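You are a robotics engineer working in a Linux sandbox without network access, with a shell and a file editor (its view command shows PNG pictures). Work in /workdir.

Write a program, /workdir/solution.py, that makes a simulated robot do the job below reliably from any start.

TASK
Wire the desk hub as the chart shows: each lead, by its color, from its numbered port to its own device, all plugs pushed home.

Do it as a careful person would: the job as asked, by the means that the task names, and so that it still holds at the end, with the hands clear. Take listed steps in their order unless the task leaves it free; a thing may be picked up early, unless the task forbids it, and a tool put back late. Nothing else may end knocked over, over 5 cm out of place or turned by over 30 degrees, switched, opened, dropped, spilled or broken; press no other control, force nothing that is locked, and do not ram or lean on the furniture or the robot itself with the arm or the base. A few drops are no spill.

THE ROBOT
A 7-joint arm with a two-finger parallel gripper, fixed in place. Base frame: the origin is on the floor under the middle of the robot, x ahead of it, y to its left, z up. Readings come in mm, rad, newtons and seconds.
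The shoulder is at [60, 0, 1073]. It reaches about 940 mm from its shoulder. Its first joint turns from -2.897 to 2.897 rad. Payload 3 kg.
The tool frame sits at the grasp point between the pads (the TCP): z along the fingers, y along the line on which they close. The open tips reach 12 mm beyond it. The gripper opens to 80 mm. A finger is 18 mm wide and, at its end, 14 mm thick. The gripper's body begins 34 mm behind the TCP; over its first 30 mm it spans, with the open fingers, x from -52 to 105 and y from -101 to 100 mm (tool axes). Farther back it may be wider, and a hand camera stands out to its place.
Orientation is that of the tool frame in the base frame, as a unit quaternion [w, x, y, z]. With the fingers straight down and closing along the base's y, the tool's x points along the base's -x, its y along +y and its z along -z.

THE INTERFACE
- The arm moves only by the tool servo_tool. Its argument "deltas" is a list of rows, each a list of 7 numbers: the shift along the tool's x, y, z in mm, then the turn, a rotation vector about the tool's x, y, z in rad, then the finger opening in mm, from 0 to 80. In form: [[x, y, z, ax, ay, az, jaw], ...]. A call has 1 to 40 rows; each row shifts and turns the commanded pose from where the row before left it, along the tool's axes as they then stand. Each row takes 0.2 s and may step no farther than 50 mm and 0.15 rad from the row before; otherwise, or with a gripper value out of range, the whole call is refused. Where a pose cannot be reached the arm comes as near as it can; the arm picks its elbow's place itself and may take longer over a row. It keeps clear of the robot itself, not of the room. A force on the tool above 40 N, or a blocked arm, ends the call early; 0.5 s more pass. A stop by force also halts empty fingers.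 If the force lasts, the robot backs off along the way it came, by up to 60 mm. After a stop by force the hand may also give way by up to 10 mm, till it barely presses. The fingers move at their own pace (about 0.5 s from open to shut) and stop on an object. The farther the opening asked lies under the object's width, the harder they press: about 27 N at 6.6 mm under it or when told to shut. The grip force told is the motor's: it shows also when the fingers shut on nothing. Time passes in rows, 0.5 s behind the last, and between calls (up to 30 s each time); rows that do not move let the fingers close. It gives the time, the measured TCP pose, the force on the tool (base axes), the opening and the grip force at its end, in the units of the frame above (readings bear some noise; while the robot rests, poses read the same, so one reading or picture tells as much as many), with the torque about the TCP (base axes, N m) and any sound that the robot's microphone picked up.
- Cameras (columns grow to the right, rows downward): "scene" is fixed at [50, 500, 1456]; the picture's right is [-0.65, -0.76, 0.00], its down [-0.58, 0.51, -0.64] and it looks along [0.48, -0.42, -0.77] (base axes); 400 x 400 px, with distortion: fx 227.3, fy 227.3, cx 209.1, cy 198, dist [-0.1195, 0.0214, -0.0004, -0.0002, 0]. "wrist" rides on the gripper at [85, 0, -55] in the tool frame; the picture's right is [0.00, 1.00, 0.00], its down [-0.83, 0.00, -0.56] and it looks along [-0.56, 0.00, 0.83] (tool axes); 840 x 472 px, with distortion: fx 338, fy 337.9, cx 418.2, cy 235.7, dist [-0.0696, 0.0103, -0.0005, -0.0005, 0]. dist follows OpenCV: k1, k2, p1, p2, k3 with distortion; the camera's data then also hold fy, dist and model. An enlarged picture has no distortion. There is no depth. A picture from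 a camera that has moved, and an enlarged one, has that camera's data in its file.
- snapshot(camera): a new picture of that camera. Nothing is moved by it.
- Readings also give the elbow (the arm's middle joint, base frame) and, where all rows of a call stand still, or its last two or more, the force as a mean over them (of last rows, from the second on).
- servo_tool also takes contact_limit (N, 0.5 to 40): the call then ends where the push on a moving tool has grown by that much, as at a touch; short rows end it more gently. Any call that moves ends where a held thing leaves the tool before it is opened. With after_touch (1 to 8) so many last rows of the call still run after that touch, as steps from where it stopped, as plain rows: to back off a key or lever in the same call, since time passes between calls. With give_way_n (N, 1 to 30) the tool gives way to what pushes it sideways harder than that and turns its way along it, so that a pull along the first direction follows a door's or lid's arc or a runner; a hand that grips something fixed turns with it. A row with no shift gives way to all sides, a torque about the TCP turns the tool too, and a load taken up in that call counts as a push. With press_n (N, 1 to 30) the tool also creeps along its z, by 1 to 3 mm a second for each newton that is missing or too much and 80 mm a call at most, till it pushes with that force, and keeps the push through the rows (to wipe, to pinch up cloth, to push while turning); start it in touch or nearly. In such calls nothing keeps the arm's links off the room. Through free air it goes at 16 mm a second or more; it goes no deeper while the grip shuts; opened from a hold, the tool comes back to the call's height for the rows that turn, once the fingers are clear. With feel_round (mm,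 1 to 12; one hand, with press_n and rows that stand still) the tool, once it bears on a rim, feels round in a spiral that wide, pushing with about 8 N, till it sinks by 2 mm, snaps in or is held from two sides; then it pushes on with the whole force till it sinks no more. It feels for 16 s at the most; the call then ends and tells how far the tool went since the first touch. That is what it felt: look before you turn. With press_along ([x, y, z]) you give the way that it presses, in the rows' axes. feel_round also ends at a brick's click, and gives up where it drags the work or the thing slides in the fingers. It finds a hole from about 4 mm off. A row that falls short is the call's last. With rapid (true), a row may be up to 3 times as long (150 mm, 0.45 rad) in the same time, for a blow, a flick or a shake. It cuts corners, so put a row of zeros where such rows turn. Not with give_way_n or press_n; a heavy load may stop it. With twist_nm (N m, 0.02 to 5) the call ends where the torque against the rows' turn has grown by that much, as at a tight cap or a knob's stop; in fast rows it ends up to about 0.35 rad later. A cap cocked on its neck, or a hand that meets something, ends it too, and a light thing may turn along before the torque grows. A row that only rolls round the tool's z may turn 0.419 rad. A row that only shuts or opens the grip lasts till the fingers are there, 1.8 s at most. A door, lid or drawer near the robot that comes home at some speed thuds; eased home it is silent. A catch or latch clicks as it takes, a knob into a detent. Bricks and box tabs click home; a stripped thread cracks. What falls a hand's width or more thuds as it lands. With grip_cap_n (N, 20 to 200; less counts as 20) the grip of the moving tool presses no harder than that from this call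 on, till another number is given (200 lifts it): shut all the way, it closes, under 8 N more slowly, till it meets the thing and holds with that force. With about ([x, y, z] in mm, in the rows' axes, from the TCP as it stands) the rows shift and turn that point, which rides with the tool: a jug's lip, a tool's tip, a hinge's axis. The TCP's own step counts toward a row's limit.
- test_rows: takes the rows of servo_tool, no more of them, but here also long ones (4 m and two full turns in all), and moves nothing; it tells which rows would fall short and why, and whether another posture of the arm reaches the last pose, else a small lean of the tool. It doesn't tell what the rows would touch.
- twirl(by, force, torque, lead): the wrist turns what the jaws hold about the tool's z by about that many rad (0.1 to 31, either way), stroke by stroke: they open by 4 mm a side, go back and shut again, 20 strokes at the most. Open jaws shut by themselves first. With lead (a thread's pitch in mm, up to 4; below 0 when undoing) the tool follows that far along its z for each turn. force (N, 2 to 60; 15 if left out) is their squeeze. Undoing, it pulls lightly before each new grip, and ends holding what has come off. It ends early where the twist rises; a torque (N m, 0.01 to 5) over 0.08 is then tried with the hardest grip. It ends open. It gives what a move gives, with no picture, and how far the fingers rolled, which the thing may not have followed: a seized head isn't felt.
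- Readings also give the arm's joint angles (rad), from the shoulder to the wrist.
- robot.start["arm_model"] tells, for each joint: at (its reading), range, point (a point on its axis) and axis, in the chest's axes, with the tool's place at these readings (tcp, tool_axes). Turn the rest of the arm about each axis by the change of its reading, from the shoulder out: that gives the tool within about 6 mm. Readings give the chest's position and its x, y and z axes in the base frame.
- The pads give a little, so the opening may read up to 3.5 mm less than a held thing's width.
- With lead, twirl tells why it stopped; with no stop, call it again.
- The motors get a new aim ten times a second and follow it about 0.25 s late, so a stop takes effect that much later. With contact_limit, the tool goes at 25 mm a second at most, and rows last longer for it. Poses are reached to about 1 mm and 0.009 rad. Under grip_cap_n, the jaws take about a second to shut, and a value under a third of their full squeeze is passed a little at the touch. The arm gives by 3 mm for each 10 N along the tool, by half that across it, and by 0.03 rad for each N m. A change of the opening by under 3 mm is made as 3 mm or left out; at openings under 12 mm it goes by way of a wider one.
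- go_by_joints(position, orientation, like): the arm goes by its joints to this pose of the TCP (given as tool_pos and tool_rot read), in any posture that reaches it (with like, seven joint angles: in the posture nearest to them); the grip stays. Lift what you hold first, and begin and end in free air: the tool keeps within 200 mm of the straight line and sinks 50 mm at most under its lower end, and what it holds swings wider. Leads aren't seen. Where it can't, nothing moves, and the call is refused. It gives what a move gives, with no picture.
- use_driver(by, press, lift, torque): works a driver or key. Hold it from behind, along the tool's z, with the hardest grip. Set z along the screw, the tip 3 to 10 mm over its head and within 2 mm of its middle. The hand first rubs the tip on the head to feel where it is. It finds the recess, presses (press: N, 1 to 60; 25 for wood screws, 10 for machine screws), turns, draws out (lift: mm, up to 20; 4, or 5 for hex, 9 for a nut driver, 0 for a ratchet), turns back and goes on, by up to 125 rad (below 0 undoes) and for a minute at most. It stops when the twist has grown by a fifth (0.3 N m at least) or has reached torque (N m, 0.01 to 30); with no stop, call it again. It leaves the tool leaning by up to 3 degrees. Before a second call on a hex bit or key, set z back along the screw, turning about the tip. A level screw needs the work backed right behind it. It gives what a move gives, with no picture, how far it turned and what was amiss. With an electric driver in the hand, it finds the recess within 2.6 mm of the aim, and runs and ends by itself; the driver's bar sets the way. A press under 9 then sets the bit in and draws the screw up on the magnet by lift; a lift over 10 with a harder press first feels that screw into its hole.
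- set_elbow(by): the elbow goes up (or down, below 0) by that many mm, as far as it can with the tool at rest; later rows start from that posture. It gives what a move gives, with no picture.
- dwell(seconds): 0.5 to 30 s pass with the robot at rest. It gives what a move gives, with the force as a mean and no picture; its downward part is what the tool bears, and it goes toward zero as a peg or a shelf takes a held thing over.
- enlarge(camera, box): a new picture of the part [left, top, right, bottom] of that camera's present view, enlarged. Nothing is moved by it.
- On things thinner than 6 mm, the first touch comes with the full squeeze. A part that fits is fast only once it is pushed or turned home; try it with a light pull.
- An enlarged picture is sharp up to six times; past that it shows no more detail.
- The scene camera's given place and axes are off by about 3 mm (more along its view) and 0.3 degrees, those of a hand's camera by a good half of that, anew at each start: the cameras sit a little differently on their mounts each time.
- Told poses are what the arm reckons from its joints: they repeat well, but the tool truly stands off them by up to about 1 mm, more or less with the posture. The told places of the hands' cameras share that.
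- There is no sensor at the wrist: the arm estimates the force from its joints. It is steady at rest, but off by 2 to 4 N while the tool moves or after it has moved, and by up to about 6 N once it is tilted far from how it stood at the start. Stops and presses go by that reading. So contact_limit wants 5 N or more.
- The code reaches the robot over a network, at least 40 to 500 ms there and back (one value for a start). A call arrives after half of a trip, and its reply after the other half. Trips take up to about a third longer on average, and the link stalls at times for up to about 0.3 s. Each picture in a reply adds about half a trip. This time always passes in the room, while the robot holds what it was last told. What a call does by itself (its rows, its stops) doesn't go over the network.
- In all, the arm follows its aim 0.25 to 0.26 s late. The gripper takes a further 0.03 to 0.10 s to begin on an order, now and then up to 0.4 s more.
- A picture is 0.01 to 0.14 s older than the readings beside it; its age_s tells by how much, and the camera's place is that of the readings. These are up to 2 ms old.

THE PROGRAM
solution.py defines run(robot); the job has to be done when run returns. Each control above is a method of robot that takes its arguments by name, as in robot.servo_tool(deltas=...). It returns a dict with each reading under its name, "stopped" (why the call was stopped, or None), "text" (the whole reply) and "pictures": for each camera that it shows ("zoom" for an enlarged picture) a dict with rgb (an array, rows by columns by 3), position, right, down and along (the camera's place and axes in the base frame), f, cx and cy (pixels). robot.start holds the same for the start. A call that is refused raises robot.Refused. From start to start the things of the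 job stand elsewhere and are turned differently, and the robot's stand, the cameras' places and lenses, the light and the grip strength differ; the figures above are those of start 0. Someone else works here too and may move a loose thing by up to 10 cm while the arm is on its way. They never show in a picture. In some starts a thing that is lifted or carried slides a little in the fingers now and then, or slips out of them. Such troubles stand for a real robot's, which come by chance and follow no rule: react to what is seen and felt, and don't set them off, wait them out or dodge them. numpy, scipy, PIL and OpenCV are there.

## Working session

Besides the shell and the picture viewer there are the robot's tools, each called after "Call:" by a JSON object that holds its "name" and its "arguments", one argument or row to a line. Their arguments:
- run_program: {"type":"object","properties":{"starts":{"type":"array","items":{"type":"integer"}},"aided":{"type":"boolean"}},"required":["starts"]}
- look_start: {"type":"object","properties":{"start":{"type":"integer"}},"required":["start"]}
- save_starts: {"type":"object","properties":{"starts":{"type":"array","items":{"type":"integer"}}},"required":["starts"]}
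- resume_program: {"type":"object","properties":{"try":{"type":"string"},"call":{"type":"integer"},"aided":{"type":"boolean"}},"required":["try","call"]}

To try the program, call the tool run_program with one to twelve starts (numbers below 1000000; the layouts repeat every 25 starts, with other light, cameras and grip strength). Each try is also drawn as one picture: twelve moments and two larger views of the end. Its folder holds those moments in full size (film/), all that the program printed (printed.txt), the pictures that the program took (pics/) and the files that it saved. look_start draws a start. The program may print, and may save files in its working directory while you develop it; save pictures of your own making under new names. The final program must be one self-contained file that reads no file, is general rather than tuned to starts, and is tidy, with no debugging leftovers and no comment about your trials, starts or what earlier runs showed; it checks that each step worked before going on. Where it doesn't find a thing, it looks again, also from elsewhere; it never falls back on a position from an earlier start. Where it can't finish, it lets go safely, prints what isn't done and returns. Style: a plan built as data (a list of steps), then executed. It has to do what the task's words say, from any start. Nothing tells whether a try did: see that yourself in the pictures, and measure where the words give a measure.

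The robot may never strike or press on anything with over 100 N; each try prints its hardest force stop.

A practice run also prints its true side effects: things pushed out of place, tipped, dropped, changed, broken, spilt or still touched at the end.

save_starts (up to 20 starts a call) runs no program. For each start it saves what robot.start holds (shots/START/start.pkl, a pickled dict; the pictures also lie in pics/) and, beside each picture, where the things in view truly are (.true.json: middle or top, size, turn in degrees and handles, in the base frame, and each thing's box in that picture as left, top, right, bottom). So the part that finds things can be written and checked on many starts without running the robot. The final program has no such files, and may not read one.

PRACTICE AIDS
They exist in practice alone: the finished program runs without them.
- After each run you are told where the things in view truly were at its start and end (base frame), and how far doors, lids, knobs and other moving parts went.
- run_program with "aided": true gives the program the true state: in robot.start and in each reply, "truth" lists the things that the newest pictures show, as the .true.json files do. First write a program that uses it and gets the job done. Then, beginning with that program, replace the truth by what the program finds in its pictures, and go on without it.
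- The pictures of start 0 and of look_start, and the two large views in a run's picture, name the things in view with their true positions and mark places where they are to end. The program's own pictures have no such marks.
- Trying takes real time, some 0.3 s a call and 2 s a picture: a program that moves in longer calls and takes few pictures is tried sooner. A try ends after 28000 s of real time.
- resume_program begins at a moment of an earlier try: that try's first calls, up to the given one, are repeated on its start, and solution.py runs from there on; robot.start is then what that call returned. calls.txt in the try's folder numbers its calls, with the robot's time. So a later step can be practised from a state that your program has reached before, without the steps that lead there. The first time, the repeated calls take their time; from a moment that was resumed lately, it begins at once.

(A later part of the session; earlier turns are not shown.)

```bash
cd /workdir && ls && wc -l src/*.py && cat build.sh && cat src/a_base.py
```

```text
build.sh
dev.py
exp1.py
exp2.py
exp3.py
exp4.py
exp5.py
exp6.py
explib.py
held.pkl
ik.py
lg.sh
lib0.py
mont.py
pics
pv.py
rigs.pkl
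runs
shots
show.py
show2.py
sm.py
solution.py
src
src_010
src_011
start0
t1.py
t2.py
t3.py
t4.py
t5.py
t6.py
t_chart.py
t_chart0.py
t_hue.py
t_mask.py
t_plug.py
t_rig.py
t_seg.py
t_spot.py
tab.py
view
  211 src/a_base.py
   58 src/b2_fit.py
   31 src/b_rig.py
   62 src/c_chart.py
   34 src/d2_hand.py
   74 src/d3_map.py
  173 src/d_leads.py
  139 src/e_arm.py
  162 src/f_grip.py
  374 src/g_job.py
   85 src/z_dev.py
 1403 total
#!/bin/bash
# build.sh [final]
cd /workdir; cat src/a_base.py src/b_rig.py src/b2_fit.py src/c_chart.py src/d_leads.py src/d2_hand.py src/d3_map.py src/e_arm.py src/f_grip.py src/g_job.py > solution.py
[ "$1" = final ] || cat src/z_dev.py >> solution.py
python3 -c "import ast;ast.parse(open('solution.py').read())" && wc -l solution.py
"""Wire the desk hub as its chart shows, with the hand camera and a two-finger gripper."""
import re
from collections import Counter, defaultdict
from copy import copy
from dataclasses import dataclass, replace
from itertools import combinations, permutations, product

import cv2
import numpy as np
from scipy import ndimage
from scipy.optimize import least_squares, linear_sum_assignment, minimize
from scipy.spatial.transform import Rotation

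UP = np.array([0.0, 0.0, 1.0])
SHOULDER = np.array([60.0, 0.0, 1073.0])
WRIST_BACK, WRIST_ASIDE = 207.0, 88.0  # The wrist's centre, behind the TCP and off the tool's axis.
LEAST_STRETCH, MOST_STRETCH = 270.0, 692.0  # Its usable distance from the shoulder.
MOST_AZIMUTH = 1.88  # Farther to the left stands the robot's camera mast.
# Azimuth, radius, height and tilt of the hand on its way from behind that mast over its top.
WAY_OVER_MAST = [(2.4, 450, 1120, 10), (2.85, 450, 1150, 15), (2.85, 350, 1760, 110), (1.7, 350, 1760, 110),
                 (1.3, 450, 1450, 60), (1.3, 400, 1063, 10)]
DESK_Z = 740.0  # Usual desk height; refined from the sockets.

# The hub and its devices stand in a row with their faces in one plane. Rig axes, in mm:
# x into the faces, y to the left, z up from the desk, the origin under the hub's face.
SOCKET_Z = 36.0
BOX_DEPTH = 66.0
HUB_HALF_WIDTH, HUB_HEIGHT, DEVICE_HALF_WIDTH = 110.0, 72.0, 35.0
DIGIT_ROW_X = 14.0
WORK_LOW, WORK_HIGH = (-350.0, -381.0), (0.0, 520.0)  # Corners of the part of the desk that is searched.

BODY_LENGTH, PLUG_HEIGHT, RELIEF_LENGTH, CORD_LENGTH = 29.5, 11.0, 14.0, 370.0
PLUG_WIDTHS = {"wide": 17.0, "small": 14.0}
MAP_CELL, MAP_HEIGHTS = 1.5, np.array([2.0, 5, 8, 11, 14, 18, 22, 26, 30, 34, 38])
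CORD_STEP = 5.0

# The chart leans back behind the hub. Its lines run from a row of device tiles, in the order
# in which the devices stand, down to a dark bar with the port numbers.
CHART_LEAN = np.radians(14)
CHART_BAR = (126.0, 147.0, 24.0)  # Half width, height of its middle, half height.
CHART_PORT_ENDS, CHART_DEVICE_ENDS = (42.0, 179.0), (67.3, 247.0)  # Pitch and height of the line ends.

HUES = dict(zip(("red", "orange", "yellow", "green", "blue"), np.radians([2.5, 22.5, 46.5, 128, -138])))
SATURATIONS = dict(zip(HUES, (0.6, 0.6, 0.6, 0.42, 0.52)))
COLORS = [*HUES, "white"]

PAD_GIVE = 0.8  # The opening reads so much less than a held plug's width.
CARRY_Z = 88.0  # The TCP's height while it carries a plug over the other cords.
TUG = 9.0  # The most, in newtons, that a cord is pulled.
CORD_OPENING = 16.0

CAMERA_PLACE = np.array([85.0, 0.0, -55.0])  # In tool axes.
MOUNT_SPREAD = np.array([1.5, 1.5, 2.5, 0.003, 0.003, 0.003])  # Doubt about the camera's seat, in its axes.
HAND_BOX = [300, 260, 540, 440]  # The part of the wrist picture that shows a held plug.
FINGER_BAND = 0.24  # Tangent of the angle below the wrist camera's axis where the fingertips begin.


@dataclass(frozen=True)
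class Socket:
    name: str
    y: float
    size: tuple  # Width and height of the dark opening.
    box_height: float
    end: str  # Which plug of a lead it takes.
    tip: float  # Length of that plug's metal tip.

    @property
    def centre(self):
        return np.array([0.0, self.y, SOCKET_Z])

    @property
    def plug_width(self):
        return PLUG_WIDTHS[self.end]


PORTS = [Socket(f"port {n}", 119.0 - 34 * n, (12.6, 5.0), HUB_HEIGHT, "wide", 9.0) for n in range(1, 7)]
DEVICES = [
    Socket("DRIVE", 341.0, (9.4, 3.8), 105.0, "small", 6.5),
    Socket("CARDS", 253.0, (9.4, 3.8), 70.0, "small", 6.5),
    Socket("LIGHT", 165.0, (6.4, 6.4), 82.0, "small", 10.0),
    Socket("MIC", -165.0, (9.4, 3.8), 77.0, "small", 6.5),
    Socket("VIDEO", -253.0, (9.4, 3.8), 70.0, "small", 6.5),
    Socket("FAN", -341.0, (6.4, 6.4), 125.0, "small", 10.0),
]
SOCKETS = PORTS + DEVICES
BOXES = [(0.0, HUB_HALF_WIDTH, HUB_HEIGHT)] + [(d.y, DEVICE_HALF_WIDTH, d.box_height) for d in DEVICES]


# ---------------------------------------------------------------- geometry


def turn_about(axis, angle):
    return Rotation.from_rotvec(np.eye(3)[axis] * angle).as_matrix()


def wrap(angle):
    return (angle + np.pi) % (2 * np.pi) - np.pi


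def heading(vectors):
    return np.arctan2(vectors[..., 1], vectors[..., 0])


def unit(yaws):
    return np.stack([np.cos(yaws), np.sin(yaws)], -1)


def grid(*axes):
    return np.stack(np.meshgrid(*axes, indexing="ij"), -1)


@dataclass(frozen=True)
class Pose:
    p: np.ndarray
    R: np.ndarray

    def __matmul__(self, other):
        return Pose(self.p + self.R @ other.p, self.R @ other.R)

    def inverse(self):
        return Pose(-self.R.T @ self.p, self.R.T)

    def apply(self, points):
        return np.asarray(points, float) @ self.R.T + self.p

    def shifted(self, x=0.0, y=0.0, z=0.0):
        return Pose(self.p + [x, y, z], self.R)

    @property
    def yaw(self):
        return np.arctan2(-self.R[0, 1], self.R[1, 1])


def level_pose(p, yaw=0.0):
    return Pose(np.array(p, float), turn_about(2, yaw))


def small_pose(values):
    return Pose(np.array(values[:3], float), Rotation.from_rotvec(values[3:6]).as_matrix())


STILL = level_pose([0, 0, 0])


def hand_pose(p, yaw=0.0, tilt=0.0):
    """Fingers down and leaning toward the heading yaw by tilt degrees, the camera behind them."""
    return Pose(np.array(p, float), turn_about(2, yaw) @ turn_about(1, np.pi - np.radians(tilt)))


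def hand_round_base(azimuth, radius, height, tilt):
    return hand_pose([SHOULDER[0] + radius * np.cos(azimuth), radius * np.sin(azimuth), height], azimuth, tilt)


class View:
    """A picture with its camera."""

    def __init__(self, picture):
        self.rgb = np.asarray(picture["rgb"], np.float32)
        axes = np.array([picture["right"], picture["down"], picture["along"]], float).T
        self.pose = Pose(np.array(picture["position"], float), Rotation.from_matrix(axes).as_matrix())
        self.focal = np.array([picture["f"], picture.get("fy", picture["f"])], float)
        self.centre = np.array([picture["cx"], picture["cy"]], float)
        self.dist = np.array(picture.get("dist", np.zeros(5)), float)

    def project(self, points):
        """Pixels of points; those behind the camera or far off its axis land outside the picture."""
        q = (np.asarray(points, float) - self.pose.p) @ self.pose.R
        depth = np.maximum(q[..., 2], 1e-3)
        x, y = np.clip(q[..., 0] / depth, -9, 9), np.clip(q[..., 1] / depth, -9, 9)
        k1, k2, p1, p2, k3 = self.dist
        r2 = x * x + y * y
        gain = 1 + r2 * (k1 + r2 * (k2 + r2 * k3))
        u = x * gain + 2 * p1 * x * y + p2 * (r2 + 2 * x * x)
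        v = y * gain + p1 * (r2 + 2 * y * y) + 2 * p2 * x * y
        pixels = np.stack([u, v], -1) * self.focal + self.centre
        return np.where((r2 < 4)[..., None], pixels, -1e3)

    def rays(self, pixels):
        flat = (np.asarray(pixels, float).reshape(-1, 1, 2) - self.centre) / self.focal
        ideal = cv2.undistortPoints(flat, np.eye(3), self.dist)[:, 0]
        return (np.c_[ideal, np.ones(len(ideal))] @ self.pose.R.T).reshape(np.shape(pixels)[:-1] + (3,))

    def inside(self, pixels):
        rows, cols = self.rgb.shape[:2]
        return ((pixels >= 0) & (pixels <= [cols - 1, rows - 1])).all(-1)

    def clear(self, pixels):
        """Which pixels lie in the picture and short of the band that the fingers reach into."""
        return self.inside(pixels) & (pixels[..., 1] < self.centre[1] + FINGER_BAND * self.focal[1])

    def moved(self, frame=None, mount=None):
        """The same picture in another frame, or with its camera corrected in its own axes."""
        view = copy(self)
        view.pose = (frame or STILL).inverse() @ self.pose @ (mount or STILL)
        return view

    def sample(self, points, image=None):
        return sample(self.rgb if image is None else image, self.project(points))

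    def log_gray(self, blur=0.6):
        return np.log(cv2.GaussianBlur(self.rgb.mean(2), (0, 0), blur) + 6)


def sample(image, pixels, method=cv2.INTER_LINEAR):
    """Values of an image at an array of sub-pixel places; zero outside it."""
    flat = pixels.reshape(-1, 2).astype(np.float32)
    count, cols = len(flat), 4096
    padded = np.zeros((-(-count // cols) * cols, 2), np.float32)
    padded[:count] = flat
    values = cv2.remap(image, padded.reshape(-1, cols, 2), None, method)
    return values.reshape(-1, *image.shape[2:])[:count].reshape(pixels.shape[:-1] + image.shape[2:])
```

```bash
cd /workdir && cat src/d3_map.py src/e_arm.py
```

```text
# ---------------------------------------------------------------- mapping the cords


class DeskMap:
    """What lies on or over the desk round a lead that is to be taken; its plug, if known, is left out."""

    def __init__(self, looks, color, plug, low=WORK_LOW, high=WORK_HIGH):
        self.plug, self.low = plug, np.array(low)
        points = grid(*(np.arange(a, b, MAP_CELL) for a, b in zip(low, high)), MAP_HEIGHTS)
        own = COLORS.index(color)
        votes = np.zeros((len(COLORS) + 2, *points.shape[:-1]), np.uint8)  # Unseen, bare, then each color.
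        for look in looks:
            masks = [cv2.dilate(look.masks[name], np.ones((3, 3))) for name in COLORS]
            layers = [np.full_like(masks[0], 0.5), np.float32(np.max(masks, 0) < 0.5), *masks]
            for layer in (layers[1], masks[own], masks[-1]) if plug else ():
                blank_out(layer, look.view, plug.pose, plug_parts(plug.width, 2.0))
            labels = np.uint8(np.where(look.known > 0.5, np.argmax(layers, 0), 0))
            labels = sample(labels, look.view.project(points), cv2.INTER_NEAREST)
            votes += labels == np.arange(len(votes)).reshape(-1, 1, 1, 1)
        taken = (votes[2:] >= 2) & (5 * votes[1] <= votes[1:].sum(0))
        self.places = points[:, :, 0, :2]
        self.own, self.foreign = taken[own], np.delete(taken, own, 0).any(0)
        in_sight = sum(look.view.sample(points[:, :, 0], look.known) > 0.5 for look in looks) >= 2
        things = ndimage.binary_opening(self.foreign.any(-1), np.ones((2, 2)))
        self._room = np.float32(ndimage.distance_transform_edt(np.pad(in_sight & ~things, 1))[1:-1, 1:-1] * MAP_CELL)

    def _at(self, image, places):
        return sample(np.float32(image), ((places - self.low) / MAP_CELL)[..., ::-1])

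    def _tops(self, taken):
        return np.c_[self.places[taken.any(-1)], (taken[taken.any(-1)] * MAP_HEIGHTS).max(-1)]

    def room(self, places):
        """How far these places are from the other leads and from what can't be seen."""
        return self._at(self._room, places)

    def round_plug(self):
        """The tops of all that is near the plug, but for the cord right behind it."""
        x, y = np.moveaxis((self.places - self.plug.pose.p[:2]) @ turn_about(2, self.plug.pose.yaw)[:2, :2], -1, 0)
        own = self.own.copy()
        own[(x < -BODY_LENGTH) & (x > -75) & (np.abs(y) < 1 - x / 8), :5] = False
        return self._tops((own | self.foreign) & (np.hypot(x, y) < 100)[..., None])

    def round_cord(self, stretch):
        """The tops of all that is near a stretch of the lead's cord, but for that stretch."""
        near = np.abs(self.places - stretch.mean(0)).max(-1) < 60
        own = self.own & near[..., None]
        own[near, :5] &= np.linalg.norm(self.places[near][:, None] - stretch, axis=-1).min(1)[:, None] > 8
        return self._tops(own | self.foreign & near[..., None])

    def lies_flat(self, places):
        return self._at(cv2.blur(np.float32(self.own[..., :2].any(-1)), (3, 3)), places) > 0.6

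    def trace(self, plug_pose):
        """The course of the lead's cord, a place each CORD_STEP, from one of its plugs on as far as it shows."""
        layers = ((self.own[..., :2], 1.0), (self.own, 0.75), (self.foreign, 0.4))
        shown = np.max([weight * cv2.GaussianBlur(np.float32(taken.any(-1)), (0, 0), 1.3) for taken, weight in layers], 0)
        turns = np.radians([-22, -12, -5, 0, 5, 12, 22])
        paths, yaws = plug_pose.apply([[[-BODY_LENGTH - RELIEF_LENGTH, 0, 0]]])[..., :2], np.array([plug_pose.yaw + np.pi])
        scores, best = np.zeros(1), (0.0, paths[0])
        for _ in range(round(CORD_LENGTH / CORD_STEP)):
            yaws = yaws[:, None] + turns
            places = paths[:, -1, None] + CORD_STEP * unit(yaws)
            fresh = (np.linalg.norm(places[:, :, None] - paths[:, None, :-3], axis=-1) > 6).all(-1)
            scores = (scores[:, None] + fresh * self._at(shown, places) - 0.42 - 2 * turns ** 2).ravel()
            places, yaws, order = places.reshape(-1, 2), yaws.ravel(), np.argsort(-scores)
            firsts = np.unique(np.c_[places / 2, yaws / 0.15].round()[order], axis=0, return_index=True)[1]
            keep = order[np.sort(firsts)[:250]]
            paths = np.concatenate([paths[keep // len(turns)], places[keep, None]], 1)
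            scores, yaws = scores[keep], yaws[keep]
            best = max(best, (scores[0], paths[0]), key=lambda entry: entry[0])
        return best[1]


# ---------------------------------------------------------------- the arm


def between(a, b, share):
    spin = Rotation.from_matrix(b.R @ a.R.T).as_rotvec()
    return Pose(a.p + share * (b.p - a.p), Rotation.from_rotvec(share * spin).as_matrix() @ a.R)


def apart(a, b):
    """Distance and angle between two poses."""
    return np.linalg.norm(a.p - b.p), Rotation.from_matrix(a.R @ b.R.T).magnitude()


class Arm:
    """Absolute moves and pictures, in a frame of choice, on top of the robot's relative rows."""

    def __init__(self, robot):
        self.robot = robot
        self.reading = robot.start
        self.frame, self.mount = STILL, STILL
        self.jaw = float(np.clip(robot.start["width"], 0, 80))
        self.sounds = Counter()
        self._aim = self._measured()  # Estimate of the commanded pose, in the base frame.

    def _measured(self):
        w, x, y, z = self.reading["tool_rot"]
        return Pose(np.array(self.reading["tool_pos"], float), Rotation.from_quat([x, y, z, w]).as_matrix())

    @property
    def pose(self):
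        return self.frame.inverse() @ self._measured()

    @property
    def aim(self):
        return self.frame.inverse() @ self._aim

    @property
    def force(self):
        return self.frame.R.T @ np.array(self.reading["force"], float)

    @property
    def width(self):
        return self.reading["width"]

    def stretch(self, pose):
        """How far the wrist would be from the shoulder."""
        along, *across = ((self.frame @ pose).inverse().apply(SHOULDER) + [0, 0, WRIST_BACK])[::-1]
        return np.hypot(along, np.hypot(*across) - WRIST_ASIDE)

    def reaches(self, pose, spare=0.0):
        """Whether the arm gets to a pose with its elbow up, clear of the mast and of its last joint's stops."""
        hand = self.frame @ pose
        azimuth = heading(hand.apply([0, 0, -WRIST_BACK]) - SHOULDER)
        return (LEAST_STRETCH < self.stretch(pose) < MOST_STRETCH - spare and azimuth < MOST_AZIMUTH
                and -2.6 < wrap(azimuth - hand.yaw) < 1.9)

    def _take(self, reading):
        self.reading = reading
        self.sounds.update(re.findall("snap|pop", str(reading.get("heard"))))
        if reading["stopped"]:
            self._aim = self._measured()
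        return not reading["stopped"]

    def push(self, *poses, step=30.0, **options):
        """Command a path once, in rows of at most step mm; False if it was stopped."""
        rows = []
        for pose in poses:
            start, goal = self._aim, self.frame @ pose
            distance, angle = apart(start, goal)
            count = int(max(distance / step, angle / 0.1)) + 1
            for i in range(count):
                row = between(start, goal, i / count).inverse() @ between(start, goal, (i + 1) / count)
                rows.append([*row.p, *Rotation.from_matrix(row.R).as_rotvec(), self.jaw])
            self._aim = goal
        rows = np.array(rows).tolist()
        return all(self._take(self.robot.servo_tool(deltas=rows[i:i + 40], **options)) for i in range(0, len(rows), 40))

    def move(self, *poses, within=3.0, **options):
        """Follow a free path; True if the tool ends within so many mm of its last pose."""
        for path in (poses, poses[-1:], poses[-1:]):
            if not self.push(*path, **options):
                return False
            distance, angle = apart(self.pose, poses[-1])
            self._aim = between(self._aim, self._measured(), 1.0 if distance > 1.6 or angle > 0.02 else 0.4)
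            if distance <= within and angle <= 0.03:
                return True
        return False

    def hop(self, hand):
        """Go by the joints to a base-frame pose, with the elbow up if that can be; False if there is no way."""
        azimuth = heading(hand.p - SHOULDER)
        like = [azimuth, 0.3, 0.0, 2.2, 0.0, 0.7, np.clip(wrap(azimuth - hand.yaw + 0.75) - 0.75, -3.5, 2.0)]
        x, y, z, w = Rotation.from_matrix(hand.R).as_quat()
        for posture in ({"like": like}, {}):
            try:
                self._take(self.robot.go_by_joints(position=hand.p.tolist(), orientation=[w, x, y, z], **posture))
            except self.robot.Refused:
                continue
            self._aim = self._measured()
            return True
        return False

    def travel(self, pose):
        """Go through free air, in hops short enough to stay near the straight line; True if it got there."""
        start, goal = self._measured(), self.frame @ pose
        distance, angle = apart(start, goal)
        count = int(max(distance / 240, angle / 1.0)) + 1
        for i in range(count):
            hand = between(start, goal, (i + 1) / count)
            if not self.hop(hand):
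                self.move(self.frame.inverse() @ hand)
        return apart(self.pose, pose)[0] < 5

    def leave_mast(self):
        """An arm that starts far to the left may have its forearm behind the mast, and must then go over it."""
        if heading(self._measured().p - SHOULDER) > 1.75 and not self.hop(hand_round_base(1.6, 430, 1070, 10)):
            for waypoint in WAY_OVER_MAST:
                self.hop(hand_round_base(*waypoint))

    def feel_round(self, force):
        """Press toward the faces and feel for a hole."""
        along = (self.aim.R.T @ [1, 0, 0]).tolist()
        self._take(self.robot.servo_tool(deltas=[[0, 0, 0, 0, 0, 0, self.jaw]] * 5, press_n=force, press_along=along,
                                         feel_round=4.5))

    def set_jaw(self, opening):
        self.jaw = float(opening)
        self.push(self.aim)

    def picture(self, box=None):
        """A base-frame view of the wrist camera, enlarged if a box is given."""
        if box is None:
            return View(self.robot.snapshot(camera="wrist")["pictures"]["wrist"])
        return View(self.robot.enlarge(camera="wrist", box=box)["pictures"]["zoom"])

    def look(self, box=None):
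        return self.picture(box).moved(self.frame, self.mount)
```

```bash
cd /workdir && cat src/f_grip.py
```

```text
# ---------------------------------------------------------------- choosing a grip


@dataclass(frozen=True)
class Hold:
    """Where the TCP is in a plug's axes: so far behind its front, so far above its axis, tilted by degrees."""
    back: float
    above: float
    tilt: float
    yaw: float = 0.0

    @property
    def hand(self):
        return hand_pose([-self.back, 0, self.above], self.yaw, self.tilt)


def deepest(tilt):
    """The TCP's height with the fingertips just over the desk."""
    return 12 * np.cos(np.radians(tilt)) + 9 * abs(np.sin(np.radians(tilt))) + 0.9


def on_desk(pose):
    return level_pose([*pose.p[:2], PLUG_HEIGHT / 2], pose.yaw)


def hand_points(opening):
    """Points all over the hand and between its fingers, in tool axes."""
    parts = [grid([-20, 20], np.linspace(-101, 101, 21), [-34, -50, -66, -82]),
             grid([-52, -40, -27], [-17, 0, 17], [-45, -57, -70, -82]),
             grid([-44, 44], [-44, 0, 44], [-108, -135, -160]),
             grid([77, 95, 107], [-12, 12], [-48, -77])]
    for z, outer in ((12, 14), (2, 14), (-8, 15), (-16, 24), (-24, 34), (-32, 42)):
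        parts.append(grid([-9, 0, 9], np.linspace(-1, 1, 9) * (opening / 2 + outer), [z]))
    return np.vstack([part.reshape(-1, 3) for part in parts])


def clearance(hand, opening, seated=()):
    """The hand's least distance from the boxes and from the plugs that sit in these sockets."""
    x, y, z = hand.apply(hand_points(opening)).T
    gaps = [np.max([-x, np.abs(y - middle) - half, z - height], 0) for middle, half, height in BOXES]
    gaps += [np.max([-x - 45, np.abs(y - s.y) - s.plug_width / 2, z - SOCKET_Z - 6], 0) + 2 for s in seated]
    return np.min(gaps)


def has_access(arm, hand, opening, seated):
    """Whether the hand can come straight down to a pose."""
    return arm.reaches(hand) and all(clearance(hand.shifted(z=z), opening, seated) >= 4 for z in (0, 15, 30))


def crowding(hand, opening, clutter):
    """How much of the clutter the fingers would meet or come close to on their way down to a pose."""
    tips = level_pose(hand.apply([0, 0, 12]), hand.yaw)
    x, y, z = tips.inverse().apply(clutter).T
    lean = -z * (tips.R[:, 0] @ hand.R[:, 2])
    lengthwise = np.maximum(x - np.maximum(lean, 0), np.minimum(lean, 0) - x) - 9
    gaps = np.maximum(lengthwise, np.abs(y) - opening / 2 - np.interp(z, [20, 44], [14, 42]))
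    return np.interp(gaps, [-1, 0, 5], [1, 0.3, 0]).sum() * MAP_CELL ** 2 / 10


def seat_pose(arm, socket, hold):
    """A plug's pose in a socket, or None where the hand can't put it there with this hold.

    A round plug is rolled about its axis where that brings it within reach.
    """
    for roll in range(0, 31, 2) if socket.size[0] == socket.size[1] else [0]:
        seat = Pose(socket.centre, turn_about(0, np.sign(socket.y) * np.radians(roll)))
        if arm.stretch(seat.shifted(x=3) @ hold.hand) < MOST_STRETCH:
            fits = hold.tilt < 35 and clearance(level_pose(socket.centre) @ hold.hand, socket.plug_width) >= 3
            return seat if fits else None
    return None


def grip_options(arm, socket):
    """Each hold and opening with which a plug can be put into this socket, with what it costs on a bare desk."""
    for back, tilt in product((15, 17, 20, 23, 26, 28, 30), (4, 9, 14, 20, 25, 29)):
        hold = Hold(back, deepest(tilt) - PLUG_HEIGHT / 2, tilt)
        for yaw, gap in product((0, -12, 12), (6, 10, 14)) if seat_pose(arm, socket, hold) else ():
            cost = abs(back - 20) / 5 + abs(tilt - 20) / 10 + abs(yaw) / 6 + (14 - gap) / 8
            yield cost, replace(hold, yaw=np.radians(yaw)), socket.plug_width + gap + 0.3 * abs(yaw)


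def choose_grip(arm, plug, socket, clutter, seated, tolerance):
    """The best hold on a loose plug and its opening; None if all are too crowded or the hand can't get at it."""
    grips = []
    for cost, hold, opening in grip_options(arm, socket):
        hand = on_desk(plug.pose) @ hold.hand
        crowd = crowding(hand, opening, clutter)
        if crowd <= tolerance:
            grips.append((cost + 2 * crowd, hold, opening, hand))
    grips.sort(key=lambda grip: grip[0])
    return next(((hold, opening) for _, hold, opening, hand in grips if has_access(arm, hand, opening, seated)), None)


def is_covered(plug, hold, clutter):
    """Whether a cord lies over the plug in front of the fingers."""
    x, y, _ = plug.pose.inverse().apply(clutter).T
    return ((x > -hold.back) & (x < 10) & (np.abs(y) < plug.width / 2)).sum() > 3


def place_costs(desk, middles):
    """How ill a plug with its middle at these places, whichever way it points, could be taken."""
    x, y = np.moveaxis(middles, -1, 0)
    astray = np.max([x + 120, -250 - x, -320 - y, y - 400], 0)
    return np.maximum(48 - desk.room(middles), 0) ** 2 / 60 + np.maximum(astray, 0) / 3


def crossings(desk, starts, ends, margin):
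    """For what length straight ways come within a margin of the other leads."""
    ways = starts + (ends - starts) * np.linspace(0, 1, 40)[:, None, None]
    seen = (ways > WORK_LOW).all(-1)
    return ((desk.room(ways) < margin) & seen).mean(0) * np.linalg.norm(ends - starts, axis=-1)


def hand_on_cord(place, yaw, tilt):
    return hand_pose([*place - 12 * np.sin(np.radians(tilt)) * unit(yaw), deepest(tilt)], yaw, tilt)


def pull_options(desk, cord, index, middle, fellow):
    """Where a cord, held at one of its places, may be drawn: the cost, the end of the way and the plug's turn.

    The plug, with its middle at the given place, trails like a rod. The other end lies at fellow.
    """
    shifts = grid(*[np.arange(-232.5, 233, 15)] * 2).reshape(-1, 2)
    distances, ends, rod = np.linalg.norm(shifts, axis=1), cord[index] + shifts, middle - cord[index]
    length = np.linalg.norm(rod)
    skew = wrap(heading(rod) - heading(-shifts))
    turns = 2 * np.arctan(np.tan(skew / 2) * np.exp(-distances / length)) - skew
    middles = ends + length * unit(heading(rod) + turns)
    costs = (place_costs(desk, middles) + distances / 60 + np.abs(skew)
             + crossings(desk, cord[index], ends, 16) / 10 + crossings(desk, middle, middles, 6) / 15)
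    possible = (np.abs(skew) < 1.8) & (distances > 35) & (ends[:, 0] < -60)
    if fellow is not None:
        slack = CORD_LENGTH - index * CORD_STEP - np.linalg.norm(ends - fellow, axis=1)
        costs += np.maximum(60 - slack, 0) / 10
        possible &= (slack > 25) | (np.linalg.norm(ends - fellow, axis=1) < np.linalg.norm(cord[index] - fellow))
    return [(costs[i], ends[i], turns[i]) for i in np.argsort(costs) if possible[i]][:25]


def choose_pull(arm, desk, cord, middle, fellow, seated, tried):
    """The hand's poses where it takes a cord and where it lets go, for the pull that frees its plug best; or None."""
    best = (np.inf, None)
    for index in range(3, min(len(cord) - 2, 45), 2):
        place, along = cord[index], heading(cord[index - 2] - cord[index + 2])
        clutter = desk.round_cord(cord[max(index - 7, 0):index + 8])
        hands = [(tilt, hand_on_cord(place, yaw, tilt)) for tilt in (0, 12, -12) for yaw in (along, along + np.pi)]
        hands = [(tilt, hand) for tilt, hand in hands if has_access(arm, hand, CORD_OPENING, seated)]
        if not hands or not desk.lies_flat(place):
            continue
        base = index / 8 + 3 * crowding(hands[0][1], CORD_OPENING + 6, clutter)
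        base += sum(4 * np.exp(-np.sum((old - place) ** 2) / 300) for old in tried)
        for cost, end, turn in pull_options(desk, cord, index, middle, fellow) if base < min(best[0], 15) else ():
            if base + cost > best[0]:
                break
            pulls = [(hand, hand_on_cord(end, hand.yaw + turn, tilt)) for tilt in (0, 14, -14, -25) for _, hand in hands]
            pulls = [(a, b) for a, b in pulls if max(abs(a.yaw), abs(a.yaw + turn)) < 2.2]
            pull = next((pull for pull in pulls if has_access(arm, pull[1], CORD_OPENING, seated)), None)
            if pull:
                best = (base + cost, pull)
    choose_pull.cost = best[0]
    return best[1]
```

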